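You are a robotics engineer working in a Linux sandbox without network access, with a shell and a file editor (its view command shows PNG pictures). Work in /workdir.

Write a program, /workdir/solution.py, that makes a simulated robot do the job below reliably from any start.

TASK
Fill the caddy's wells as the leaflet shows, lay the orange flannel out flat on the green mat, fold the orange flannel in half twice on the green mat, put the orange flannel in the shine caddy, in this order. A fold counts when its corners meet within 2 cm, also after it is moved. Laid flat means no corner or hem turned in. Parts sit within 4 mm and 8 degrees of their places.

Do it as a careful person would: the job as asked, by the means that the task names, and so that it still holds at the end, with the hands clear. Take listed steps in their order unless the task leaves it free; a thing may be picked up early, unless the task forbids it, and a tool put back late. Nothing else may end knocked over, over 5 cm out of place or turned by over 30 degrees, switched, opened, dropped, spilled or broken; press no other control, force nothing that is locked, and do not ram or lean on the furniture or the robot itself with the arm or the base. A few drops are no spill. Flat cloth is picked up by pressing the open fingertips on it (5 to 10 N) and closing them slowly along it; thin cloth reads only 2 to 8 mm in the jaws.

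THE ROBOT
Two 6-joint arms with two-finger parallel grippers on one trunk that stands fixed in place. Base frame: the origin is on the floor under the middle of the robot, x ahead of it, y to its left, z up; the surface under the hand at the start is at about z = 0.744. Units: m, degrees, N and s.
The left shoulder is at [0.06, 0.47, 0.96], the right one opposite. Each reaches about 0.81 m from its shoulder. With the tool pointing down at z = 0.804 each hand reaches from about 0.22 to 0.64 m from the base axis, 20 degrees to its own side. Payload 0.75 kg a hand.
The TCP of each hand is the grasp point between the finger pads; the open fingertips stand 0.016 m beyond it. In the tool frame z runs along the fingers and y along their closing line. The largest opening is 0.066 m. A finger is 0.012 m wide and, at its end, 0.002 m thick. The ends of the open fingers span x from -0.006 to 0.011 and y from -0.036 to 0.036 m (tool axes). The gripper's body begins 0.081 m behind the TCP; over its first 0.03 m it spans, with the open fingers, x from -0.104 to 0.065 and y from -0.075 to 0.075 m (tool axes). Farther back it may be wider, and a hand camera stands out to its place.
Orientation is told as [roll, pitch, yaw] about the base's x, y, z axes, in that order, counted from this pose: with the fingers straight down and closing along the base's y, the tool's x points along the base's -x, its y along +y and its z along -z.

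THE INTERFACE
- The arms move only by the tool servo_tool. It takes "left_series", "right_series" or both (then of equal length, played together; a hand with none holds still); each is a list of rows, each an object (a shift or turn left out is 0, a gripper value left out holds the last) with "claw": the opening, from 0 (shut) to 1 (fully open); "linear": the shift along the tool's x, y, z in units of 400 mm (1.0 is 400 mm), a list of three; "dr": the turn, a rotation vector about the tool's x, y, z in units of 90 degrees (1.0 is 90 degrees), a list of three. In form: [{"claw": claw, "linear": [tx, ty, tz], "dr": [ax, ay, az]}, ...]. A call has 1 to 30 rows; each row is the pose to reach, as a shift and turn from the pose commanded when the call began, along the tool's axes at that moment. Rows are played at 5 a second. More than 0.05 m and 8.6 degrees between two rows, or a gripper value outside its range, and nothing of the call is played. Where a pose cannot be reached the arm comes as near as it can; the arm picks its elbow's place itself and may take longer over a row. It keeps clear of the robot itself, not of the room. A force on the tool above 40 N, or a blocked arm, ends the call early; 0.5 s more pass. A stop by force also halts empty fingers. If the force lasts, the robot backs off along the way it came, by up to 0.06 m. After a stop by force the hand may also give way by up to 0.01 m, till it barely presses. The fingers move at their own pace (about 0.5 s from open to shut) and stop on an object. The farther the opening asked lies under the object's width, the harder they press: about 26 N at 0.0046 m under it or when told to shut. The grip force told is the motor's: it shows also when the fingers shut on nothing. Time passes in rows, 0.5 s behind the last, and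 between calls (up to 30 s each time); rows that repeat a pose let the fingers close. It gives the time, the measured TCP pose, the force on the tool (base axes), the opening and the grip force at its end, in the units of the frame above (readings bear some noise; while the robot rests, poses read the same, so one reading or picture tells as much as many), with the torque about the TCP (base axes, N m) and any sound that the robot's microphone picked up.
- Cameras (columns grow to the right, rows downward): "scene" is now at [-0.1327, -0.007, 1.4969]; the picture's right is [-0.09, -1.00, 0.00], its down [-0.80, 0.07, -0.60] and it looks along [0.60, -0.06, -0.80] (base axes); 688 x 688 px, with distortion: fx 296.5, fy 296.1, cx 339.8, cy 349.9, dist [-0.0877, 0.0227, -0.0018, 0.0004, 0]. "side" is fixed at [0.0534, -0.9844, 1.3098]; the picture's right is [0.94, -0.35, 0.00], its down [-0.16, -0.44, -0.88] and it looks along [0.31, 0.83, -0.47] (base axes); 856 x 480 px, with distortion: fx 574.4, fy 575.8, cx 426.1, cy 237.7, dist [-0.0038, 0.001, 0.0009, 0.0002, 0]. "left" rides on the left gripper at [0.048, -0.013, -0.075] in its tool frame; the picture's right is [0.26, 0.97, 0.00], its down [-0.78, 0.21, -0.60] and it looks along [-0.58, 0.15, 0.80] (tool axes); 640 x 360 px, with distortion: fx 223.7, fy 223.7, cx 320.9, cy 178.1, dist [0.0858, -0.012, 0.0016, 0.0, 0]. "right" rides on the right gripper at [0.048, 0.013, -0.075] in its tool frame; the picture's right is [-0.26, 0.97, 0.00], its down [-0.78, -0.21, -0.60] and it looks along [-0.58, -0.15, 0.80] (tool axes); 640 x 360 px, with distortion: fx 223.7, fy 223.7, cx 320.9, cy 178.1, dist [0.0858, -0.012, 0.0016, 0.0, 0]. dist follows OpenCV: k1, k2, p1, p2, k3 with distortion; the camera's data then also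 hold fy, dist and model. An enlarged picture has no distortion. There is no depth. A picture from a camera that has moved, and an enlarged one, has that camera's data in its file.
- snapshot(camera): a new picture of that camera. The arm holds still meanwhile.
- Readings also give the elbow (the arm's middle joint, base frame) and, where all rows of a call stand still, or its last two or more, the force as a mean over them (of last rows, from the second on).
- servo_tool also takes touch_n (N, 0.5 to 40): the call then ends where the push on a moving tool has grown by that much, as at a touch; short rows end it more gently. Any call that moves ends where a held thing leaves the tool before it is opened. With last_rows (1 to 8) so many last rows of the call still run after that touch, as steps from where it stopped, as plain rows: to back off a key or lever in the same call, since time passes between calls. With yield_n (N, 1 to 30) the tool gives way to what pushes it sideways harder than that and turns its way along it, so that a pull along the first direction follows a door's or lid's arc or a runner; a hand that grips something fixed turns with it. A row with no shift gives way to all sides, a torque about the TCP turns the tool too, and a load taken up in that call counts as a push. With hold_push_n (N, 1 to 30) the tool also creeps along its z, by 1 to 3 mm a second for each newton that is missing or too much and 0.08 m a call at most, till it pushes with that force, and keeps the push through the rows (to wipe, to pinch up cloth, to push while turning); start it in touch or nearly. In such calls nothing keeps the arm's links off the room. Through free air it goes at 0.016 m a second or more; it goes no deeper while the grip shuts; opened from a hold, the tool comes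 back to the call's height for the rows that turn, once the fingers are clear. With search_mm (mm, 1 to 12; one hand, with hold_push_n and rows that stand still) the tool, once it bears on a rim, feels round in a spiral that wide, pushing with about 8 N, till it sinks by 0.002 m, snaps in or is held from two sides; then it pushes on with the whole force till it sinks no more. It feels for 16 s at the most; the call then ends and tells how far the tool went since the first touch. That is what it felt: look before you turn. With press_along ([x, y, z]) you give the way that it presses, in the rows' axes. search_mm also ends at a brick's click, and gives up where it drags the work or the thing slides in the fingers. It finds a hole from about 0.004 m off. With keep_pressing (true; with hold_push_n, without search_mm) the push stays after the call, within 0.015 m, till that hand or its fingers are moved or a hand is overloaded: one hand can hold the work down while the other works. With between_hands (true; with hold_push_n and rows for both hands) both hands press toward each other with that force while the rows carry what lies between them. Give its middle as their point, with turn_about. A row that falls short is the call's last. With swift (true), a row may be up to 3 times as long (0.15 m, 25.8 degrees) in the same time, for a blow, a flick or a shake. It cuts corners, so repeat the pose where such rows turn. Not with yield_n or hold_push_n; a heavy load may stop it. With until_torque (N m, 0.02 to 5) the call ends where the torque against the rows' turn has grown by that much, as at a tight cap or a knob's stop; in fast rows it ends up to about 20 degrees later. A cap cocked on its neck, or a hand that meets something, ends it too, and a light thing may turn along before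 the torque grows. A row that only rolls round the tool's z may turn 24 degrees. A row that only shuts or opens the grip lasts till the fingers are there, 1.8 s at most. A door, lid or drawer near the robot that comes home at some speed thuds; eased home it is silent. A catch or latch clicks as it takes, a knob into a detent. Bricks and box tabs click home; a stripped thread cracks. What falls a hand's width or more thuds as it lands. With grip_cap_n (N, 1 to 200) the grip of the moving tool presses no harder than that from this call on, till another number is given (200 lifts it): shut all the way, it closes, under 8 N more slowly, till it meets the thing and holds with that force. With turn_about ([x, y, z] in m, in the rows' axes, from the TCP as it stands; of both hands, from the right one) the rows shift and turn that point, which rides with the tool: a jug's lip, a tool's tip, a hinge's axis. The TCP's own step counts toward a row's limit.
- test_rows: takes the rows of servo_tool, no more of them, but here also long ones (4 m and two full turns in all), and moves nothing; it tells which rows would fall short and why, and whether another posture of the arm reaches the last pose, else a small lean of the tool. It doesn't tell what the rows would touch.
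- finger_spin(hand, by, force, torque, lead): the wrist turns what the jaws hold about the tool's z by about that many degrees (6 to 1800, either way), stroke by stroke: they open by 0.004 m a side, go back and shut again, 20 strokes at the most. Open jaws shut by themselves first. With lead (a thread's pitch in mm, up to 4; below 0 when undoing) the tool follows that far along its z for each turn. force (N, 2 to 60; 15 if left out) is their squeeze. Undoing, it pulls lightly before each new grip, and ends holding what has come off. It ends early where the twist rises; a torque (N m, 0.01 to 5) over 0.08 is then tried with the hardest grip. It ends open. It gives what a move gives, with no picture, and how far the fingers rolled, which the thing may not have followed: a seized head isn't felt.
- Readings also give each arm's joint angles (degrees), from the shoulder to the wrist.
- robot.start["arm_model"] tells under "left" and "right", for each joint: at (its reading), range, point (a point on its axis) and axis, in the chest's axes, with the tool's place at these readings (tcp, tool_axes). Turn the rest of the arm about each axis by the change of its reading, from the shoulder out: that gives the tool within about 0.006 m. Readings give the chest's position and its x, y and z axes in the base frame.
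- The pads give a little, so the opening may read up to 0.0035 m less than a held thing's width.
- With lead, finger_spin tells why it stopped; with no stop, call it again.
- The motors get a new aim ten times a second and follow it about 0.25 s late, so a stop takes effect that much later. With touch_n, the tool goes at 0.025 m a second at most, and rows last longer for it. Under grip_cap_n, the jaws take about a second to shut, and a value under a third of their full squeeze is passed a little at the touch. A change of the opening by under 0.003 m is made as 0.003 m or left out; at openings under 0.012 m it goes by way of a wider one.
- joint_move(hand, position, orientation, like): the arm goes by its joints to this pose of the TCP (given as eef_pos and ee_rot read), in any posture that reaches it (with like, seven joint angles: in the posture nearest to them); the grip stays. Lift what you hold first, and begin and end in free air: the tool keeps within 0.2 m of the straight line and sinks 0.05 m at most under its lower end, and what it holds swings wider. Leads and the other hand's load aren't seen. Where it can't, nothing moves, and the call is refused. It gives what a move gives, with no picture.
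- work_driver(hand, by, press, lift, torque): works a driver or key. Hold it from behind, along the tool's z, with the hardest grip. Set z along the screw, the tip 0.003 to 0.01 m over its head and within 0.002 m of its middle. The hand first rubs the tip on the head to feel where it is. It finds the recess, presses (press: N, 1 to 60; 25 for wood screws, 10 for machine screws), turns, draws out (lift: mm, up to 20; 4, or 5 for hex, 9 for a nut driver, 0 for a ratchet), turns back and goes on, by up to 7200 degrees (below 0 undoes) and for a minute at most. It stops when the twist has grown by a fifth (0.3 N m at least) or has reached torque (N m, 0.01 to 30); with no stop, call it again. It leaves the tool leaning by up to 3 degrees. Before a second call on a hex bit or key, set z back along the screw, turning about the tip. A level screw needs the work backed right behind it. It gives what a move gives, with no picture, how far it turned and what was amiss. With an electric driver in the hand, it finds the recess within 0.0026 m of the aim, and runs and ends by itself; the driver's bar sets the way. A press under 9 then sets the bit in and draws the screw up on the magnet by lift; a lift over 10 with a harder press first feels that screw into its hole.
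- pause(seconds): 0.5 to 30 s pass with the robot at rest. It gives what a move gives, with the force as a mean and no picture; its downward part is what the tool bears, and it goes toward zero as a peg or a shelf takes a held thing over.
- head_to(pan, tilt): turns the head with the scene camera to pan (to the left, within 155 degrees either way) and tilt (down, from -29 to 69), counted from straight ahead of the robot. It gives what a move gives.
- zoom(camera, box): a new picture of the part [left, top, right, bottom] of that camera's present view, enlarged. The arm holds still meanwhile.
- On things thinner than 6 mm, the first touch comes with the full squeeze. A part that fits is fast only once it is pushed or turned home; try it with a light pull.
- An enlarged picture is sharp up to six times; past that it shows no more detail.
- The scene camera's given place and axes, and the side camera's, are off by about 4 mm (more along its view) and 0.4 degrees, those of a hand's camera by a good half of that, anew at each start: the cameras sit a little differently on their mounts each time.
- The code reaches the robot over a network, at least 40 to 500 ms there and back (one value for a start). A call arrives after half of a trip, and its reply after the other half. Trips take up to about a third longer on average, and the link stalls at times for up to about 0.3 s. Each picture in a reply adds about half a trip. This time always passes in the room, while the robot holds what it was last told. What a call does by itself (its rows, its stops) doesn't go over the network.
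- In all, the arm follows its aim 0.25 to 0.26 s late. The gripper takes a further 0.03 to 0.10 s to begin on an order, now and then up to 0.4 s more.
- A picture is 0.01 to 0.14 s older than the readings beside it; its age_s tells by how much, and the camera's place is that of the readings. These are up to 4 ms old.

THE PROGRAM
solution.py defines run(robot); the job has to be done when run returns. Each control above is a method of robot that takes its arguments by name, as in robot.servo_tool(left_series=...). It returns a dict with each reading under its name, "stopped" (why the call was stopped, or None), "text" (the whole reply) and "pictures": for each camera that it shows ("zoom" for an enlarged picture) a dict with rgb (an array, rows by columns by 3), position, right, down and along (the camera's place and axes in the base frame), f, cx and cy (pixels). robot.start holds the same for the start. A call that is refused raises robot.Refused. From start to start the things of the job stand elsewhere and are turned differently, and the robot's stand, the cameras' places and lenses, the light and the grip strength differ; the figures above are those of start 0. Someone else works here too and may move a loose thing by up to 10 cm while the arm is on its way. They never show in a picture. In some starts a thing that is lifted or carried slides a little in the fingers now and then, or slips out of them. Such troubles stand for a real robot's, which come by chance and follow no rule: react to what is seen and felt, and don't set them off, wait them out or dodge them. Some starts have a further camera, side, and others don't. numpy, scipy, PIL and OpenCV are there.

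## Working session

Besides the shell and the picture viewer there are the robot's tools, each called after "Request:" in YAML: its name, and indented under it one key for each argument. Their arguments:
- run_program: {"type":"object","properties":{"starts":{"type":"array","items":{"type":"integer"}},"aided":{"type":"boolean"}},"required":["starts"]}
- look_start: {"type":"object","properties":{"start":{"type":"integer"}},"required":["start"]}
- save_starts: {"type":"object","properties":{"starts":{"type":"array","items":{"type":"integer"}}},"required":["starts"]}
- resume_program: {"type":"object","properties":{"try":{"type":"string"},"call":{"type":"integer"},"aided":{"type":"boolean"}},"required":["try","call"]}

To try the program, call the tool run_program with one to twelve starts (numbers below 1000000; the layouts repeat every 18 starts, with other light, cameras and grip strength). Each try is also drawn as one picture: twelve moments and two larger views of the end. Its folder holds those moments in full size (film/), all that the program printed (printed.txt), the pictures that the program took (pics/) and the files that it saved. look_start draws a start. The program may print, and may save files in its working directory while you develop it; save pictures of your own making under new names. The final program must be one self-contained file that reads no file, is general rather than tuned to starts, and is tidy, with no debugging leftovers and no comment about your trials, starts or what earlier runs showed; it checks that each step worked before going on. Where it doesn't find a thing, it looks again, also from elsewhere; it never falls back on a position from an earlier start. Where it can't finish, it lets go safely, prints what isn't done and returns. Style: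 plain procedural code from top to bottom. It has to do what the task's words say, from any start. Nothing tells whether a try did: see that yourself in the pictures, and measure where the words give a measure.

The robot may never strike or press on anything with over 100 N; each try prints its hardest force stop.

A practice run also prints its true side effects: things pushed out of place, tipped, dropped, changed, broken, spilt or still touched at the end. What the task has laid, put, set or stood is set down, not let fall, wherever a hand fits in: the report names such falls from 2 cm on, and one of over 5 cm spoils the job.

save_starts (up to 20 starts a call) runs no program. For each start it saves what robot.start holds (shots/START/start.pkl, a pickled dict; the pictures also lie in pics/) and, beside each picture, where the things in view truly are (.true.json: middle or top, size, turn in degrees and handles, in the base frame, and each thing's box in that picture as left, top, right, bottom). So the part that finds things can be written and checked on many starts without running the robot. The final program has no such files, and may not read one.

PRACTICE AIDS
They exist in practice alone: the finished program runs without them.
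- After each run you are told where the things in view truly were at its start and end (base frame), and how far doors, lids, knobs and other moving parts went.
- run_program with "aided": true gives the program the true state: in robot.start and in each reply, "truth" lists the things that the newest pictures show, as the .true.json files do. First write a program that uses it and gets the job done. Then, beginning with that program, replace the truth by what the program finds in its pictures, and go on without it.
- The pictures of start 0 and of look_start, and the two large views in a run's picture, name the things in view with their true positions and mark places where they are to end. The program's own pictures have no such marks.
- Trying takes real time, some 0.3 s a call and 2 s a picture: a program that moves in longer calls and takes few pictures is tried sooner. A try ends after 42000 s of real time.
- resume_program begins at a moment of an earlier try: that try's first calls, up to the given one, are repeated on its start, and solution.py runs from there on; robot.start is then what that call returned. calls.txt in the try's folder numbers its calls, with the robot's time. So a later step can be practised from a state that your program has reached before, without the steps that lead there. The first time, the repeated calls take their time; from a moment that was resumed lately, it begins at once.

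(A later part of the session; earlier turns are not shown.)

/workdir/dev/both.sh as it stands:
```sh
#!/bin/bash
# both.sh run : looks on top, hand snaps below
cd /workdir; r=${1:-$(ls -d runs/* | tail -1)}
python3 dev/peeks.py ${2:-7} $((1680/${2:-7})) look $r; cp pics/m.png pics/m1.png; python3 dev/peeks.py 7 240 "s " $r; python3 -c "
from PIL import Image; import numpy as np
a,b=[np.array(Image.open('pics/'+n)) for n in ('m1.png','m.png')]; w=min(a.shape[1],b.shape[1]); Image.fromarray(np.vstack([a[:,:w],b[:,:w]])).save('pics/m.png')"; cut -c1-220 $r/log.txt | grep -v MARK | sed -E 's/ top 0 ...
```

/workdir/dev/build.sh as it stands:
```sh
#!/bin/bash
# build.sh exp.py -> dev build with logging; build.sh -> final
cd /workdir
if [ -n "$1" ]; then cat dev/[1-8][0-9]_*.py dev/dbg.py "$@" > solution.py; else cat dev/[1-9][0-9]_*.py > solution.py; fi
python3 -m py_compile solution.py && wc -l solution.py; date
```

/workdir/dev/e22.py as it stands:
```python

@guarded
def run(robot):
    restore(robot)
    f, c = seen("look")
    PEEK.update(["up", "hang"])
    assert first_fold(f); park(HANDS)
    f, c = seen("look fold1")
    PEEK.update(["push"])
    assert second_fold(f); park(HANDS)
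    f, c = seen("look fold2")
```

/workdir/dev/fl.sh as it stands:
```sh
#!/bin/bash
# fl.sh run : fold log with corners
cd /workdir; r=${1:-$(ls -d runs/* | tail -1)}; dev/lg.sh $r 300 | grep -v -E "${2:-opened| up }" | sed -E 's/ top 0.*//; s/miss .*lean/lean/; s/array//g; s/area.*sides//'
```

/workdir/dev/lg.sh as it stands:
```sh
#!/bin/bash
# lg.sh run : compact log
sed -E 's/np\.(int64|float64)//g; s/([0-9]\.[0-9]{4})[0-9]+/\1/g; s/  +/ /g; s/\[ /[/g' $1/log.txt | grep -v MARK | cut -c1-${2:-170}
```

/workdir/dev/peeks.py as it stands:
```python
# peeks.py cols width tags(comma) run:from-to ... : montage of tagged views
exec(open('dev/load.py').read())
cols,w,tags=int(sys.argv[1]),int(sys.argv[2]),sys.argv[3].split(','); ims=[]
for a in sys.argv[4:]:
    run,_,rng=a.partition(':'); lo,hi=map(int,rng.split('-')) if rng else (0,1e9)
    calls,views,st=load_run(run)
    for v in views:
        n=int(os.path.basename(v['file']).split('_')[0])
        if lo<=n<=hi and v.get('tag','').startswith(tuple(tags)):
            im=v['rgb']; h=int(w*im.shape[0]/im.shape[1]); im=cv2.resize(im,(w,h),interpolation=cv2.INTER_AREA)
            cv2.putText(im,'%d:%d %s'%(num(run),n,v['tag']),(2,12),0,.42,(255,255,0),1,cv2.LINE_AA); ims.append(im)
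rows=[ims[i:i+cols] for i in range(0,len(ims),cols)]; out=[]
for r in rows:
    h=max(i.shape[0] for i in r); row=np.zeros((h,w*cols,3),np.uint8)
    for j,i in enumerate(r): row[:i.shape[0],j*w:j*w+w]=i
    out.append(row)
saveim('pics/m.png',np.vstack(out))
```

```bash
cd /workdir && cat dev/10_core.py
```

```text
"""Fills the shine caddy, lays the flannel flat, folds it twice and puts it in the caddy."""
import itertools
import math

import cv2
import numpy as np
from scipy.ndimage import gaussian_filter1d, maximum_filter1d
from scipy.optimize import least_squares
from scipy.spatial.transform import Rotation

# ---------------------------------------------------------------- the robot

HANDS = ("left", "right")
SIDE = {"left": 1.0, "right": -1.0}
SHOULDER = {hand: np.array([0.06, 0.47 * SIDE[hand], 0.96]) for hand in HANDS}
UPPER_ARM, FOREARM, WRIST_TO_TCP = 0.3058, 0.300, 0.1997
TIP = 0.016  # the fingertips beyond the TCP
FULL_OPENING = 0.066
JOINT_LOW = np.radians([-170, -85, 14, -150, 12, -165])
JOINT_HIGH = np.radians([170, 79.5, 160, 150, 120, 165])
JOINT_FRICTION = np.array([0.0031, 0.0139, 0.0120, 0.0032, 0.0041, 0.0071])  # rad of command lost to friction
JOINT_SOFTNESS = np.array([0.0, 0.029, 0.030, 0.045, 0.045, 0.056])  # rad of sag per unit of gravity load
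PLATFORM_X, PLATFORM_Z = 0.18, 0.83  # front edge and top of the robot's stand
UP = np.array([0.0, 0.0, 1.0])
FINGERS_DOWN = np.diag([-1.0, 1.0, -1.0])

# What the program knows: the robot, its last readings, its calibration and the places of things.
state = {}


class Trouble(Exception):
    """A step could not be done."""


# ---------------------------------------------------------------- geometry

def unit(v):
    return v / max(np.linalg.norm(v), 1e-12)


def turn(vector):
    return Rotation.from_rotvec(vector).as_matrix()


def turn_between(start, end):
    """The rotation vector, in base axes, that takes one set of axes to another."""
    return Rotation.from_matrix(end @ start.T).as_rotvec()


def at_height(point, z):
    return np.array([point[0], point[1], z])


def heading(angle):
    return np.array([math.cos(angle), math.sin(angle), 0.0])


def bearing(vector):
    return math.atan2(vector[1], vector[0])


def wrapped(angle, period=2 * math.pi):
    return (angle + period / 2) % period - period / 2


def from_frame(frame, points):
    """Base coordinates of points given in a level frame (x, y, yaw)."""
    return np.asarray(points, float) @ turn(UP * frame[2]).T + [frame[0], frame[1], 0.0]


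def to_frame(frame, points):
    return (np.asarray(points, float) - [frame[0], frame[1], 0.0]) @ turn(UP * frame[2])


# ---------------------------------------------------------------- kinematics

def joints_of(hand, position, axes):
    """The six joint angles that give a TCP pose, with the elbow up."""
    reach = position - WRIST_TO_TCP * axes[:, 2] - SHOULDER[hand]
    out, length = unit(at_height(reach, 0.0)), np.linalg.norm(reach)
    across = np.array([-out[1], out[0], 0.0])
    cosine = (UPPER_ARM ** 2 + length ** 2 - FOREARM ** 2) / (2 * UPPER_ARM * length)
    rise = math.atan2(reach[2], reach @ out) + math.acos(min(cosine, 1.0))
    forearm = unit(reach - UPPER_ARM * (math.cos(rise) * out + math.sin(rise) * UP))
    hinge = unit(np.cross(forearm, axes[:, 2]))
    return np.array([
        bearing(out), math.pi / 2 - rise, rise - math.atan2(forearm[2], forearm @ out),
        math.atan2(np.cross(across, hinge) @ forearm, across @ hinge),
        math.acos(np.clip(forearm @ axes[:, 2], -1, 1)),
        math.atan2(np.cross(hinge, axes[:, 1]) @ axes[:, 2], hinge @ axes[:, 1])])


def arm_shape(hand, q):
    """Elbow, wrist, wrist hinge axis and tool axes for six joint angles."""
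    out = heading(q[0])
    across = np.array([-out[1], out[0], 0.0])
    elbow = SHOULDER[hand] + UPPER_ARM * (math.sin(q[1]) * out + math.cos(q[1]) * UP)
    forearm = math.sin(q[1] + q[2]) * out + math.cos(q[1] + q[2]) * UP
    hinge = math.cos(q[3]) * across + math.sin(q[3]) * np.cross(forearm, across)
    z = math.cos(q[4]) * forearm + math.sin(q[4]) * np.cross(hinge, forearm)
    y = math.cos(q[5]) * hinge + math.sin(q[5]) * np.cross(z, hinge)
    return elbow, elbow + FOREARM * forearm, hinge, np.array([np.cross(y, z), y, z]).T


def pose_of(hand, q):
    _, wrist, _, axes = arm_shape(hand, q)
    return wrist + WRIST_TO_TCP * axes[:, 2], axes


def gravity_load(hand, q):
    """The pull of the arm's weight on each joint, as a lever length."""
    elbow, wrist, hinge, axes = arm_shape(hand, q)
    tcp = wrist + WRIST_TO_TCP * axes[:, 2]
    out, shoulder = heading(q[0]), SHOULDER[hand]
    hand_moment = np.cross(tcp - wrist - 0.04 * axes[:, 0], -UP)
    return np.array([0.0, (elbow + tcp - 2 * shoulder) @ out, (0.7 * wrist + 0.3 * tcp - elbow) @ out,
                     hand_moment @ unit(wrist - elbow), hand_moment @ hinge, hand_moment @ axes[:, 2]])


def joint_error(hand, q, errors):
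    """How far the joints truly stand beyond their readings."""
    load = gravity_load(hand, q)
    return errors[:6] + errors[6:12] * load + errors[12:18] * np.tanh(load / 0.01)


def true_pose(hand, q, errors):
    position, axes = pose_of(hand, q + joint_error(hand, q, errors))
    return position + errors[18:21] + axes @ errors[21:24], axes


def readings_for(hand, position, axes):
    """The joint readings at which the tool truly has this pose."""
    errors = state["errors"][hand]
    q = joints_of(hand, position - errors[18:21] - axes @ errors[21:24], axes)
    return q - joint_error(hand, q - errors[:6], errors)


def within_reach(hand, position, axes):
    q = readings_for(hand, position, axes)
    return bool(np.all(q > JOINT_LOW) and np.all(q < JOINT_HIGH))


def tool_axes(facing, lean=np.zeros(3)):
    """Fingers down with the camera looking along a bearing, then the tips swung toward lean (rad)."""
    return turn(np.cross(lean, UP)) @ turn(UP * facing) @ FINGERS_DOWN


def attitude(axes):
    """The facing and the lean of these tool axes."""
    lean = math.acos(min(-axes[2, 2], 1.0)) * unit(at_height(axes[:, 2], 0.0))
    return bearing(turn(np.cross(UP, lean)) @ -axes[:, 0]), lean


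def outward(hand, position):
    return unit(at_height(position - SHOULDER[hand], 0.0))


# ---------------------------------------------------------------- moving

def command(name, **arguments):
    reply = getattr(state["robot"], name)(**arguments)
    if "left_eef_pos" in reply:
        state["readings"] = reply
    return reply


def read_pose(hand):
    readings = state["readings"]
    axes = Rotation.from_euler("xyz", readings[hand + "_ee_rot"], degrees=True).as_matrix() @ FINGERS_DOWN
    return np.array(readings[hand + "_eef_pos"]), axes


def read_joints(hand):
    return joints_of(hand, *read_pose(hand))


def hand_pose(hand):
    """Where the tool truly is."""
    return true_pose(hand, read_joints(hand), state["errors"][hand])


def opening(hand):
    return state["readings"][hand + "_grip_width"]


def motor_aim(hand, q, going):
    """The pose to command so that the soft joints, going this way, come to rest at readings q."""
    return pose_of(hand, q - JOINT_SOFTNESS * gravity_load(hand, q) + JOINT_FRICTION * going + state["trim"][hand])


def play(aims, claws=None, **options):
    """Plays lists of commanded poses, for one hand or both, in one call."""
    series = {}
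    for hand, poses in aims.items():
        origin, frame = state["aim"][hand]
        rows = [{"linear": (frame.T @ (position - origin) / 0.4).tolist(),
                 "dr": (frame.T @ turn_between(frame, axes) / (math.pi / 2)).tolist()} for position, axes in poses]
        for row, claw in zip(rows, (claws or {}).get(hand, [])):
            row["claw"] = float(np.clip(claw, 0.0, 1.0))
        series[hand + "_series"] = rows
    reply = command("servo_tool", **series, **options)
    for hand, poses in aims.items():
        state["aim"][hand] = poses[-1]
        if reply["stopped"] or hand + " hand out of reach" in reply["text"]:
            take_stock(hand)
    return reply


def take_stock(hand):
    """Takes the pose that the readings tell as the goal, after a call that ended at a place of its own."""
    state["goal"][hand] = hand_pose(hand)
    state["going"][hand] = np.zeros(6)
    state["aim"][hand] = motor_aim(hand, read_joints(hand), 0.0)


def blend(hand, start, end, share, swing):
    """A pose between two others: on the straight line, or swinging round the shoulder.

    The wrist rolls the way that its range allows, which is not always the shorter one."""
    first, last = start[0] - SHOULDER[hand], end[0] - SHOULDER[hand]
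    angle = wrapped(bearing(last) - bearing(first))
    (facing, lean), (end_facing, end_lean) = attitude(start[1]), attitude(end[1])
    roll = wrapped(end_facing - bearing(last)) - wrapped(facing - bearing(first))
    swung, whole = turn(UP * angle * share * swing), turn(-UP * angle * swing)
    return (SHOULDER[hand] + swung @ (first + share * (whole @ last - first)),
            tool_axes(facing + share * (angle + roll), swung @ (lean + share * (whole @ end_lean - lean))))


def follow(paths, step=0.03, swing=False, jaws=None, **options):
    """Takes the hands together through lists of true poses, at most step metres a row.

    With jaws, their opening changes evenly to that width on the way."""
    aims = {hand: [] for hand in paths}
    for leg in range(len(next(iter(paths.values())))):
        ends = {hand: (state["goal"][hand], path[leg]) for hand, path in paths.items()}
        count = 1
        for hand, (start, end) in ends.items():
            middle = blend(hand, start, end, 0.5, swing)
            for a, b in ((start, middle), (middle, end)):
                count = max(count, math.ceil(2 * np.linalg.norm(b[0] - a[0]) / step - 1e-6),
                            math.ceil(2 * np.linalg.norm(turn_between(a[1], b[1])) / 0.11))
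        for hand, (start, end) in ends.items():
            last = readings_for(hand, *start)
            for row in range(1, count + 1):
                q = readings_for(hand, *blend(hand, start, end, row / count, swing))
                state["going"][hand] = np.clip(state["going"][hand] + (q - last) / 0.002, -1, 1)
                aims[hand].append(motor_aim(hand, q, state["going"][hand]))
                last = q
            state["goal"][hand] = end
    aims = short_rows(aims)
    rows = len(next(iter(aims.values())))
    claws = {} if jaws is None else {hand: claw_ramp(hand, jaws, rows) for hand in aims}
    for first in range(0, rows, 30):
        reply = play({hand: poses[first:first + 30] for hand, poses in aims.items()},
                     {hand: ramp[first:first + 30] for hand, ramp in claws.items()}, **options)
        if reply["stopped"]:
            break
    return reply


def claw_ramp(hand, width, rows):
    return np.linspace(opening(hand), width, rows + 1)[1:] / FULL_OPENING


def short_rows(aims):
    """Splits the rows that would be too long to be played."""
    split = {hand: [] for hand in aims}
    for row in range(len(next(iter(aims.values())))):
        ends = {hand: (poses[row - 1] if row else state["aim"][hand], poses[row]) for hand, poses in aims.items()}
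        count = math.ceil(max(max(np.linalg.norm(b[0] - a[0]) / 0.049, np.linalg.norm(turn_between(a[1], b[1])) / 0.147,
                                  1.0) for a, b in ends.values()))
        for hand, (start, end) in ends.items():
            split[hand] += [blend(hand, start, end, (k + 1) / count, False) for k in range(count)]
    return split


def move(hand, position, axes=None, **options):
    return follow({hand: [(position, state["goal"][hand][1] if axes is None else axes)]}, **options)


def settle(hands, tolerance=0.001, tries=4):
    """Nudges the joints until the hands rest at their goals."""
    for _ in range(tries):
        aims = {}
        for hand in hands:
            if np.linalg.norm(hand_pose(hand)[0] - state["goal"][hand][0]) > tolerance:
                wanted = readings_for(hand, *state["goal"][hand])
                miss = wanted - read_joints(hand)
                miss[np.abs(miss) < 0.0006] = 0.0
                reverse = miss * state["going"][hand] < 0
                state["trim"][hand] = np.clip(state["trim"][hand] + np.where(reverse, 0.5, 1.0) * miss, -0.04, 0.04)
                state["going"][hand] = np.where(miss != 0, np.sign(miss) * np.where(reverse, 0.7, 1.0),
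                                                state["going"][hand])
                aims[hand] = [motor_aim(hand, wanted, state["going"][hand])]
        if not aims:
            break
        play(short_rows(aims))


def set_jaws(widths, rows=1, **options):
    """Opens or closes the jaws of some hands to the given widths, over so many rows."""
    claws = {hand: claw_ramp(hand, width, rows) for hand, width in widths.items()}
    return play({hand: [state["aim"][hand]] * rows for hand in widths}, claws, **options)


def reset_aim(hand):
    """Commands the present goal outright, so that the commanded pose is known again. Only in free air."""
    state["trim"][hand] = np.zeros(6)
    position, axes = motor_aim(hand, readings_for(hand, *state["goal"][hand]), state["going"][hand])
    angles = Rotation.from_matrix(axes @ FINGERS_DOWN).as_euler("xyz", degrees=True)
    try:
        command("joint_move", hand=hand, position=position.tolist(), orientation=angles.tolist(),
                like=state["readings"][hand + "_joint angles"])
        state["aim"][hand] = (position, axes)
    except state["robot"].Refused:
        take_stock(hand)


def park(hands):
    """Lifts the hands and swings them aside, out of the scene camera's view of the bench."""
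    paths = {}
    for hand in hands:
        position, axes = state["goal"][hand]
        out = outward(hand, position)
        span = min((position - SHOULDER[hand]) @ out, 0.4)
        facing = math.radians(35) * SIDE[hand]
        rest = at_height(SHOULDER[hand] + 0.27 * heading(facing), 1.06)
        if np.linalg.norm(position - rest) > 0.08:
            paths[hand] = [(at_height(SHOULDER[hand] + span * out, 1.0), tool_axes(bearing(out))),
                           (rest, tool_axes(facing))]
    if paths:
        follow(paths, step=0.04, swing=True)


# ---------------------------------------------------------------- cameras

def camera_axes(view):
    return np.array([view["right"], view["down"], view["along"]]).T


def placed(view, position, axes):
    return dict(view, position=position, right=axes[:, 0], down=axes[:, 1], along=axes[:, 2])


def project(view, points):
    local = (np.asarray(points, float) - view["position"]) @ camera_axes(view)
    depth = np.maximum(local[..., 2], 1e-3)
    x, y = np.clip(local[..., 0] / depth, -2, 2), np.clip(local[..., 1] / depth, -2, 2)
    k1, k2, p1, p2, k3 = view.get("dist", np.zeros(5))
    r2 = x * x + y * y
    scale = 1 + r2 * (k1 + r2 * (k2 + r2 * k3))
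    u = x * scale + 2 * p1 * x * y + p2 * (r2 + 2 * x * x)
    v = y * scale + p1 * (r2 + 2 * y * y) + 2 * p2 * x * y
    return np.stack([view["f"] * u + view["cx"], view.get("fy", view["f"]) * v + view["cy"]], -1)


def sight_lines(view, pixels):
    matrix = np.array([[view["f"], 0, view["cx"]], [0, view.get("fy", view["f"]), view["cy"]], [0, 0, 1]])
    flat = cv2.undistortPoints(np.array(pixels, float).reshape(-1, 1, 2), matrix,
                               np.array(view.get("dist", np.zeros(5)), float))[:, 0]
    return np.c_[flat, np.ones(len(flat))] @ camera_axes(view).T


def on_level(view, pixels, z):
    """Where the lines of sight through pixels meet a level plane."""
    lines = sight_lines(view, pixels)
    return view["position"] + lines * ((z - view["position"][2]) / lines[:, 2])[:, None]


def sample(image, pixels):
    """Values of a picture at pixels; zero outside it."""
    shape = pixels.shape[:-1]
    flat = pixels.reshape(-1, 2).astype(np.float32)
    grid = np.resize(flat, (-(-max(len(flat), 1) // 1024), 1024, 2))
    values = cv2.remap(image, grid, None, cv2.INTER_LINEAR)
    return values.reshape((-1,) + image.shape[2:])[:len(flat)].reshape(shape + image.shape[2:])


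def level_grid(low, high, cell, z):
    xs, ys = np.meshgrid(np.arange(low[0], high[0], cell), np.arange(low[1], high[1], cell), indexing="ij")
    return np.stack([xs, ys, np.full_like(xs, z)], -1)


def corrected_scene(view, errors):
    return placed(view, view["position"] + errors[:3], turn(errors[3:6]) @ camera_axes(view))


def scene_view():
    view = command("snapshot", camera="scene")["pictures"]["scene"]
    state["lens"] = view
    return corrected_scene(view, state["scene errors"])


def scene_zoom(points):
    """An enlarged picture from the scene camera that holds these points."""
    pixels = project(corrected_scene(state["lens"], state["scene errors"]), points)
    size = np.array(state["lens"]["rgb"].shape[1::-1], float)
    half = min(max(np.ptp(pixels, axis=0).max() / 2, size[0] / 12), size.min() / 2)
    middle = np.clip((pixels.min(0) + pixels.max(0)) / 2, half, size - half)
    view = command("zoom", camera="scene", box=np.r_[middle - half, middle + half].tolist())["pictures"]["zoom"]
    return corrected_scene(view, state["scene errors"])


def corrected_hand(view, errors):
    position, axes = true_pose(view["hand"], view["joints"], errors)
    mount, mount_axes = state["mount"][view["hand"]]
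    mount, mount_axes = mount + errors[24:27], turn(errors[27:30]) @ mount_axes
    return dict(placed(view, position + axes @ mount, axes @ mount_axes), mount=(mount, mount_axes),
                tool=(position, axes))


def in_tool_frame(view):
    return placed(view, *view["mount"])


def hand_view(hand, box=None):
    """A picture from a hand's camera, or an enlarged part of it."""
    if box is None:
        view = command("snapshot", camera=hand)["pictures"][hand]
    else:
        view = command("zoom", camera=hand, box=[float(v) for v in box])["pictures"]["zoom"]
    mount, mount_axes = state["mount"][hand]
    axes = Rotation.from_matrix(camera_axes(view) @ mount_axes.T).as_matrix()
    view = dict(view, hand=hand, opening=opening(hand), joints=joints_of(hand, view["position"] - axes @ mount, axes))
    return corrected_hand(view, state["errors"][hand])


def begin(robot):
    state.update(robot=robot, readings=robot.start, lens=robot.start["pictures"]["scene"], goal={}, going={}, aim={},
                 mount={}, errors={hand: np.zeros(30) for hand in HANDS}, trim={hand: np.zeros(6) for hand in HANDS})
    state["scene errors"] = np.zeros(6)
    for hand in HANDS:
        view, (position, axes) = robot.start["pictures"][hand], read_pose(hand)
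        state["mount"][hand] = (axes.T @ (view["position"] - position),
                                Rotation.from_matrix(axes.T @ camera_axes(view)).as_matrix())
        take_stock(hand)
        reset_aim(hand)
```

```bash
cd /workdir && cat dev/35_*.py dev/dbg.py && dev/build.sh dev/_state.py dev/e22.py
```

```text
# ---------------------------------------------------------------- seeing the flannel

FLANNEL = 0.27  # the length of its sides
FIRST_STRIPE = 0.06  # how far from a corner the first red stripe crosses each hem
CLOTH_Z = 0.745
CELL = 0.001


def map_flannel(view, low, high, cell=CELL):
    """Maps of the flannel from above, or None. Its warmth is about 1.3 where it faces the camera, less on folds."""
    grid = level_grid(low, high, cell, CLOTH_Z)
    red, green, blue = np.moveaxis(sample(log_colours(view, 0.6), project(view, grid)), -1, 0)
    warmth = np.where(red > 0, red - blue - state["bench"][0] + state["bench"][2], 0)
    over_caddy = np.all(np.abs(to_frame(state["caddy"], grid)[..., :2] - [0.008, -0.008]) < CADDY_HALF + 0.012 + cell, -1)
    cores = patches(opened(warmth > 0.9, 3), 0.0004 / cell ** 2)
    near = cv2.distanceTransform(np.uint8(~np.any(cores, 0)), cv2.DIST_L2, 3) * cell < 0.012 if cores else False
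    found = patches(near & (warmth > np.where(over_caddy, 0.9, 0.4)), 0.008 / cell ** 2)
    if not found:
        return None
    redness = red - green - 0.39 * warmth
    return {"grid": grid, "warmth": warmth, "stripes": redness - np.median(redness[found[0]]), "mask": filled(found[0])}


def outline_of(flannel):
    """The outline as evenly spaced points, anticlockwise from above."""
    rows = max(cv2.findContours(flannel["mask"].astype(np.uint8), cv2.RETR_EXTERNAL, cv2.CHAIN_APPROX_NONE)[0], key=len)
    points = gaussian_filter1d(flannel["grid"][rows[:, 0, 1], rows[:, 0, 0]], 0.8, axis=0, mode="wrap")
    if cv2.contourArea(points[:, :2].astype(np.float32), True) < 0:
        points = points[::-1]
    points = np.r_[points, points[:1]]
    run = np.r_[0, np.cumsum(np.linalg.norm(np.diff(points, axis=0), axis=1))]
    return np.stack([np.interp(np.arange(0, run[-1], CELL), run, points[:, k]) for k in range(3)], -1)


def mapped(flannel, name, points):
    """Values of one of the flannel's maps at points."""
    cells = (np.asarray(points) - flannel["grid"][0, 0])[..., 1::-1] / CELL
    return sample(flannel[name].astype(np.float32), cells)


def fit_line(points):
    """The middle and direction of points along a line, and how far they stray from it."""
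    middle = points.mean(0)
    _, spreads, directions = np.linalg.svd(points - middle, full_matrices=False)
    return middle, directions[0] * np.sign(directions[0] @ (points[-1] - points[0])), spreads[1] / len(points) ** 0.5


def first_stripe(flannel, leg, side):
    """How far along a stretch of the outline the first stripe meets it."""
    inward = side * np.cross(UP, leg[8:] - leg[:-8]) / (8 * CELL)
    redness = np.mean([mapped(flannel, "stripes", leg[4:-4] + inset * inward) for inset in (0.003, 0.005, 0.007)], 0)
    hits = np.flatnonzero((redness > 0.07) & (redness == maximum_filter1d(redness, 9)))
    return (hits[0] + 4) * CELL if len(hits) else math.inf


def find_tips(flannel):
    """The points where the outline juts out, each with its two legs and how much it looks like a flat corner."""
    outline = flannel["outline"]
    bends = sum(np.arctan2(np.cross(outline - np.roll(outline, span, 0), np.roll(outline, -span, 0) - outline)[:, 2],
                           ((outline - np.roll(outline, span, 0)) * (np.roll(outline, -span, 0) - outline)).sum(1))
                for span in (4, 10, 20)) / 3
    tips = []
    for index in np.flatnonzero((bends == maximum_filter1d(bends, 41, mode="wrap")) & (bends > 0.5)):
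        around = np.roll(outline, -index, 0)
        legs = [around[:85], np.r_[around[:1], around[:-85:-1]]]
        lines = [fit_line(leg[3:40]) for leg in legs]
        inward = unit(np.cross(UP, lines[0][1] - lines[1][1]))
        angle = math.acos(np.clip(lines[0][1] @ lines[1][1], -1, 1))
        fan = np.array([around[0] + reach * turn(UP * angle * share) @ inward
                        for reach in np.arange(0.008, 0.04, 0.003) for share in np.linspace(-0.3, 0.3, 7)])
        marks = {"angle": angle, "stray": max(line[2] for line in lines), "spread": mapped(flannel, "warmth", fan).std(),
                 "first": first_stripe(flannel, legs[0], 1), "second": first_stripe(flannel, legs[1], -1)}
        stripes = np.mean([1 / (1 + ((marks[k] - FIRST_STRIPE) / 0.012) ** 2) if marks[k] < 1 else 0.25
                           for k in ("first", "second")])
        shape = 1 / (1 + (((angle - math.pi / 2) / 0.3) ** 2 + (marks["stray"] / 0.001) ** 2
                          + (marks["spread"] / 0.08) ** 2) / 4)
        half = np.clip(angle, 1.4, 2.0) / 2
        tips.append({"point": around[0], "inward": inward, "legs": [turn(UP * sign * half) @ inward for sign in (-1, 1)],
                     "corner": stripes ** 2 * (0.5 + 0.5 * shape) * 0.8 + 0.2 * shape, "marks": marks})
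    return tips


def fit_box(outline):
    """The corners where the four straight sides of an outline meet: far left, near left, near right, far right."""
    yaw = wrapped(math.radians(cv2.minAreaRect(outline[:, :2].astype(np.float32))[2]), math.pi / 2)
    local = to_frame((0, 0, yaw), outline)
    low, high = local.min(0), local.max(0)
    sides = []
    for axis, bound in ((0, high), (1, high), (0, low), (1, low)):
        share = (local[:, 1 - axis] - low[1 - axis]) / (high - low)[1 - axis]
        side = outline[(np.abs(local[:, axis] - bound[axis]) < 0.4 * (high - low)[axis]) & (np.abs(share - 0.5) < 0.36)]
        if len(side) < 10:
            return from_frame((0, 0, yaw), [[high[0], high[1], CLOTH_Z], [low[0], high[1], CLOTH_Z],
                                            [low[0], low[1], CLOTH_Z], [high[0], low[1], CLOTH_Z]])
        dx, dy, x, y = cv2.fitLine(side[:, :2].astype(np.float32) / CELL, cv2.DIST_HUBER, 0, 0.01, 0.01).ravel()
        sides.append(np.cross([x * CELL, y * CELL, 1.0], [dx, dy, 0.0]))
    meets = np.cross(sides, np.roll(sides, -1, 0))
    return np.c_[meets[:, :2] / meets[:, 2:], [CLOTH_Z] * 4]


def describe(flannel):
    flannel["outline"] = outline_of(flannel)
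    flannel["middle"] = flannel["grid"][flannel["mask"]].mean(0)
    flannel["area"] = flannel["mask"].sum() * CELL ** 2
    flannel["tips"] = find_tips(flannel)
    flannel["box"] = box = fit_box(flannel["outline"])
    flannel["sides"] = np.linalg.norm(box - np.roll(box, 1, 0), axis=1)
    flannel["gaps"] = np.linalg.norm(flannel["outline"] - box[:, None], axis=2).min(1)
    return flannel


def look_at_flannel():
    """Finds the flannel in a wide view and maps it from an enlarged one. The hands must be out of the way."""
    for attempt in range(3):
        view = scene_view()
        state["bench"] = bench_seen(view)
        rough = map_flannel(view, BENCH_LOW, BENCH_HIGH, 0.003)
        if rough is not None:
            points = rough["grid"][rough["mask"]]
            low, high = points.min(0) - 0.025, points.max(0) + 0.025
            flannel = map_flannel(scene_zoom(corners_of(np.r_[(low + high)[:2] / 2, 0], (high - low) / 2, CLOTH_Z)),
                                  low, high)
            if flannel is not None:
                return describe(flannel)
    raise Trouble("the flannel was not found")


import pickle, time, copy, base64, zlib
CALLS = []
VIEWS = []
MARKS = {}
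BASE = [0]
_command = command
def command(name, **arguments):
    try:
        reply = _command(name, **arguments)
    except state["robot"].Refused as e:
        log("REFUSED", name, str(e)[:200]); raise
    if reply.get("truth"):
        state.setdefault("truth", {}).update({t["name"]: t for t in reply["truth"]})
    CALLS.append((name, arguments, {k: v for k, v in reply.items() if k not in ("pictures",)}))
    if reply.get("stopped"): log("STOPPED", name, str(reply["stopped"])[:150])
    return reply
def _keep(f):
    def g(*a, **k):
        v = f(*a, **k); VIEWS.append((len(CALLS), dict({k: x for k, x in v.items() if k != "rgb"}, truth=dict(state.get("truth", {}))))); return v
    return g
hand_view, scene_zoom, scene_view = _keep(hand_view), _keep(scene_zoom), _keep(scene_view)
def log(*a):
    with np.printoptions(precision=4, suppress=True, linewidth=250), open("log.txt", "a") as f:
        print(BASE[0] + len(CALLS), "t%.0f" % state["readings"]["clock"], *a, file=f)
def thing(name):
    return state.get("truth", {}).get(name) or [t for t in state["robot"].start["truth"] if t["name"] == name][0]
def show(hand, tag=""):
    p, R = hand_pose(hand); g, G = state["goal"][hand]; r = state["readings"]
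    log(tag, hand, p, "miss", np.round((p - g) * 1000, 1), np.round(np.degrees(turn_between(G, R)), 1), "F", r[hand + "_wrist_force"], "w", r[hand + "_grip_width"], r[hand + "_finger_force"])
def _plain():
    s = {k: v for k, v in state.items() if k not in ("robot", "lens", "readings")}
    s["lens"] = dict({k: v for k, v in state["lens"].items() if k not in ("rgb", "colours")}, shape=state["lens"]["rgb"].shape)
    s["readings"] = {k: v for k, v in state["readings"].items() if k not in ("pictures", "text", "truth")}
    return copy.deepcopy(s)
def mark(name):
    MARKS[name] = (BASE[0] + len(CALLS), _plain()); log("MARK", name); dump()
def restore(robot):
    n, s = pickle.loads(zlib.decompress(base64.b64decode(SAVED)))
    BASE[0] = n; state.update(s); state["robot"] = robot
    state["lens"]["rgb"] = np.zeros(state["lens"]["shape"], np.uint8)
    log("RESTORED", robot.start.get("clock"))
def dump():
    pickle.dump((CALLS, VIEWS, _plain()), open("log.pkl", "wb")); pickle.dump(MARKS, open("marks.pkl", "wb"))
def guarded(f):
    def run(robot):
        try:
            f(robot)
        except Exception:
            import traceback
            log(traceback.format_exc()); print(traceback.format_exc()[-400:])
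        dump()
    return run
def prepare(robot):
    begin(robot)
    key = tuple(round(float(v), 2) for v in (state["lens"]["f"], state["lens"]["cx"]))
    known = [v for k, v in pickle.loads(zlib.decompress(base64.b64decode(CACHE))).items() if k[-2:] == key]
    park(HANDS)
    if known:
        state.update(known[0])
        for hand in HANDS: state["goal"][hand] = hand_pose(hand)
        log("cached calibration")
    else:
        survey()
        for hand in HANDS:
            calibrate(hand); park([hand])
        mark("calibrated")
def cloth(tag=""):
    t = thing("orange flannel"); c = np.array(t["own_corners"])
    log("CLOTH", tag, t["lies_open"], t["own_corners"], "top", t["top_z"], "sides", np.linalg.norm(c - np.roll(c, 1, 0), axis=1))
    return c + np.r_[state["mat"][:2] - thing("green mat")["top"][:2], 0]
def look(tag, centre=None, r=0.22):
    m = state["mat"] if centre is None else centre
    scene_zoom(corners_of([m[0], m[1], 0], (r, r), MAT_Z if centre is None else centre[2]))
    return cloth(tag)
STYLE = {"walk": (0.32, 0.87), "push": 11, "over": 0.002, "way": 15, "stow": 0.03, "pitch": 10, "drag": 0.05, "tilt": 30, "gather": 0.015, "ungather": 0.025, "rounds": 4}
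PEEK = set()
def pairs(c): return np.round(1000 * np.sort([np.linalg.norm(a - b) for i, a in enumerate(c) for b in c[:i]]))
def seen(tag):
    f = look_at_flannel(); VIEWS[-1][1]["tag"] = tag
    c = cloth("%s area %.3f sides %s gaps %s" % (tag, f["area"] / FLANNEL ** 2, np.round(f["sides"] * 1000), np.round(f["gaps"] * 1000))); mark(tag)
    log("PAIRS", pairs(c))
    return f, c
def peek(hands, tag):
    for hand in hands:
        if tag in ("push", "shut", "up", "laid", "opened", "swept"):
            r = state["readings"]; g = state["goal"][hand]
            log("  ", tag, hand, tips_of(hand), "miss", np.round((hand_pose(hand)[0] - g[0]) * 1000, 1), "lean %.0f" % math.degrees(math.acos(min(-g[1][2, 2], 1))), "Fz", r[hand + "_wrist_force"][2], "w", r[hand + "_grip_width"], r[hand + "_finger_force"])
        if tag in PEEK and tag not in ("hang", "laid"): hand_view(hand, (140, 30, 500, 270)); VIEWS[-1][1]["tag"] = "s " + tag + " " + hand
    if tag in PEEK and tag in ("hang", "laid"):
        m = np.mean([tips_of(h) for h in hands], 0); m[2] = (m[2] + MAT_Z) / 2
        scene_zoom(corners_of([m[0], m[1], 0], (0.2, 0.2), m[2])); VIEWS[-1][1]["tag"] = "look " + tag; cloth(tag)
1985 solution.py
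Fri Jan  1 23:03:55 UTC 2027
```

Request:
resume_program:
  try: "034_start12"
  call: 388
  aided: true

```text
start 12: the program ran to its end; ended at 780 s after 61 calls; force stops 0; side effects: flannel is still touched; picture: runs/043_start12/film.png
truly, at the start (base frame, m): wax tin middle [0.24, 0.217, 0.753], turned 143.0 degrees; dauber middle [0.265, 0.424, 0.779], turned 169.0 degrees; cream jar middle [0.317, 0.267, 0.764], turned -90.0 degrees; edge dye bottle middle [0.333, 0.174, 0.777], turned -100.0 degrees; orange flannel middle [0.496, 0.279, 0.756], its own corners [[0.525, 0.268, 0.741], [0.498, 0.177, 0.741], [0.547, 0.194, 0.744], [0.43, 0.31, 0.741]], 29% lying open; green mat top [0.395, -0.085, 0.744], turned -90.0 degrees; caddy top [0.425, -0.41, 0.746], turned -90.0 degrees; steel shank middle [0.33, 0.523, 0.76], turned 0.0 degrees; heel dowel middle [0.423, 0.525, 0.769], turned 0.0 degrees; heel dowel middle [0.468, 0.525, 0.769], turned 0.0 degrees; cork filler middle [0.397, 0.586, 0.76], turned 0.0 degrees; rubber top piece middle [0.294, 0.585, 0.762], turned 0.0 degrees
truly, at the end (base frame, m): wax tin middle [0.28, -0.327, 0.759], turned 19.0 degrees; dauber middle [0.28, -0.39, 0.785], turned 131.0 degrees; cream jar middle [0.279, -0.447, 0.77], turned 111.0 degrees; edge dye bottle middle [0.279, -0.505, 0.783], turned 118.0 degrees; orange flannel middle [0.395, -0.02, 0.911], its own corners [[0.372, -0.05, 1.003], [0.365, -0.064, 0.995], [0.346, -0.07, 0.78], [0.391, -0.055, 0.78]], 7% lying open; green mat top [0.395, -0.085, 0.744], turned -90.0 degrees; caddy top [0.424, -0.41, 0.746], turned -90.0 degrees; leaflet middle [0.684, -0.172, 0.873], turned -89.0 degrees
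Traceback (most recent call last):
  File "solution.py", line 1928, in run
    f(robot)
    ~^^^^^^^
  File "solution.py", line 1984, in run
    assert second_fold(f); park(HANDS)
           ~~~~~~~~~~~^^^
AssertionError
```

```bash
cd /workdir && dev/both.sh 043_start12 7; dev/fl.sh 043_start12 "opened|REFUSED|File|~|CLOTH 0"; cat dev/25_hands.py
```

```text
# ---------------------------------------------------------------- placing the fingertips

FINGERTIP = np.array([0.003, 0.0, TIP])  # midway between the ends of the fingers, in tool axes
# Points that enclose the gripper's body, the housing on its front and the camera on its back, in tool axes.
HAND_HULL = np.array([[x, y, z] for x in (-0.035, 0.035) for y in (-0.075, 0.075) for z in (-0.075, -0.15)]
                     + [[x, y, z] for x, z in ((-0.104, -0.081), (-0.13, -0.11), (-0.11, -0.15), (0.068, -0.06))
                        for y in (-0.028, 0.028)])


def tips_at(point, axes):
    return point - axes @ FINGERTIP, axes


def tips_of(hand):
    position, axes = hand_pose(hand)
    return position + axes @ FINGERTIP


def shifted(pose, shift):
    return pose[0] + shift, pose[1]


def level(vector):
    return unit(at_height(vector, 0.0))


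def other(hand):
    return HANDS[hand == "left"]


def surface_at(points):
    """The points on the bench, the mat or the caddy under or over these."""
    points = np.array(points, float)
    in_caddy = to_frame(state["caddy"], points)[..., :2]
    on_mat = np.all(np.abs(to_frame(state["mat"], points)[..., :2]) < MAT_HALF + 0.01, -1)
    points[..., 2] = np.where(np.all(np.abs(in_caddy) < CADDY_HALF, -1),
                              np.where(in_caddy[..., 0] < DECK_BACK, DECK_Z, TRAY_Z), np.where(on_mat, MAT_Z, BENCH_Z))
    return points


def is_free(hand, position, axes, width=0.05):
    """Whether a pose is within reach, with a little to spare, and clear of bench, robot's stand and leaflet."""
    if not within_reach(hand, position + 0.012 * outward(hand, position) - 0.01 * UP, axes):
        return False
    fingers = [[x * (0.008 + 0.3 * rise), y * (width / 2 + 0.004 + 0.55 * rise), TIP - rise]
               for rise in np.arange(0.036, 0.08, 0.006) for x in (1, -1) for y in (1, -1)]
    shape = np.r_[HAND_HULL, fingers]
    aim = motor_aim(hand, readings_for(hand, position, axes), 0.0)
    hull = position + shape @ axes.T
    both = np.r_[hull, aim[0] + shape @ aim[1].T]
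    beyond = to_frame(state["mat"], hull)[:, 0] - MAT_HALF - 0.5 * (hull[:, 2] - BENCH_Z)
    return bool(hull[:, 2].min() > MAT_Z + 0.006 and not np.any((both[:, 0] < PLATFORM_X) & (both[:, 2] < PLATFORM_Z + 0.005))
                and not np.any((beyond > 0) & (hull[:, 2] < 1.03) & (hull[:, 1] < state["mat"][1] + 0.13)))


def leaning(hand, point, facing, toward, leans, tilt=np.zeros(3)):
    """The first free pose with the fingertips at a point, among those that lean toward a direction by these degrees."""
    for lean in leans:
        pose = tips_at(point, tool_axes(facing, np.radians(lean * toward + tilt)))
        if is_free(hand, *pose):
            return pose
    return None


def carrying(hand, point, facing, tilt=np.zeros(3), least=0):
    """A free pose with the fingertips at a point, or as near it as there is one, leaning no more than it must."""
    home = at_height(SHOULDER[hand] + 0.35 * heading(-0.7 * SIDE[hand]), max(point[2], 0.9))
    for share in np.linspace(0, 1, 41):
        place = point + share * (home - point)
        pose = (leaning(hand, place, facing, outward(hand, place), range(least, 75, 2), tilt)
                or leaning(hand, place, facing, -heading(0), range(3, 31, 3), tilt))
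        if pose is not None:
            return pose
    raise Trouble("a place is out of reach")


def apart(poses):
    """Whether the two hands are clear of each other in these poses."""
    hulls = [poses[hand][0] + HAND_HULL @ poses[hand][1].T for hand in HANDS]
    ways = np.array([heading(angle) + slope * UP for angle in np.arange(0, 6.3, 0.1) for slope in (-0.4, -0.2, 0, 0.2, 0.4)]).T
    return bool(np.any((hulls[0] @ ways).min(0) > (hulls[1] @ ways).max(0)))


def go(poses, shift=np.zeros(3), **options):
    return follow({hand: [shifted(pose, shift)] for hand, pose in poses.items()}, **options)


def goals(hands):
    return {hand: state["goal"][hand] for hand in hands}


def approach(poses, height=0.07):
    """Brings hands from where they are to a height over their poses, keeping well above the bench."""
    paths = {}
    for hand, pose in poses.items():
        above = shifted(pose, height * UP)
        on_way = blend(hand, state["goal"][hand], above, 0.6, True)
        paths[hand] = [(at_height(on_way[0], max(on_way[0][2], 0.93)), on_way[1]), above]
    follow(paths, step=0.045, swing=True)


def push_down(hands, push):
    """The options of a call in which the hands press straight down."""
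    down = np.zeros(3)
    for hand in hands:
        high, low = (pose_of(hand, readings_for(hand, *shifted(state["goal"][hand], z * UP))) for z in (0.0, -0.01))
        down += unit(low[0] - high[0]) @ state["aim"][hand][1]
    return {"hold_push_n": push, "press_along": unit(down).tolist()}


def pitched(facing, pitch):
    return tool_axes(facing, pitch * heading(facing))


def facing_of(hand):
    return attitude(state["goal"][hand][1])[0]


def held_point(hand):
    position, axes = state["goal"][hand]
    return position + axes @ FINGERTIPTraceback (most recent call last):
  File "/workdir/dev/peeks.py", line 6, in <module>
    calls,views,st=load_run(run)
                   ~~~~~~~~^^^^^
  File "<string>", line 8, in load_run
FileNotFoundError: [Errno 2] No such file or directory: '043_start12/log.pkl'
Traceback (most recent call last):
  File "/workdir/dev/peeks.py", line 6, in <module>
    calls,views,st=load_run(run)
                   ~~~~~~~~^^^^^
  File "<string>", line 8, in load_run
FileNotFoundError: [Errno 2] No such file or directory: '043_start12/log.pkl'
cut: 043_start12/log.txt: No such file or directory
sed: can't read 043_start12/log.txt: No such file or directory
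```

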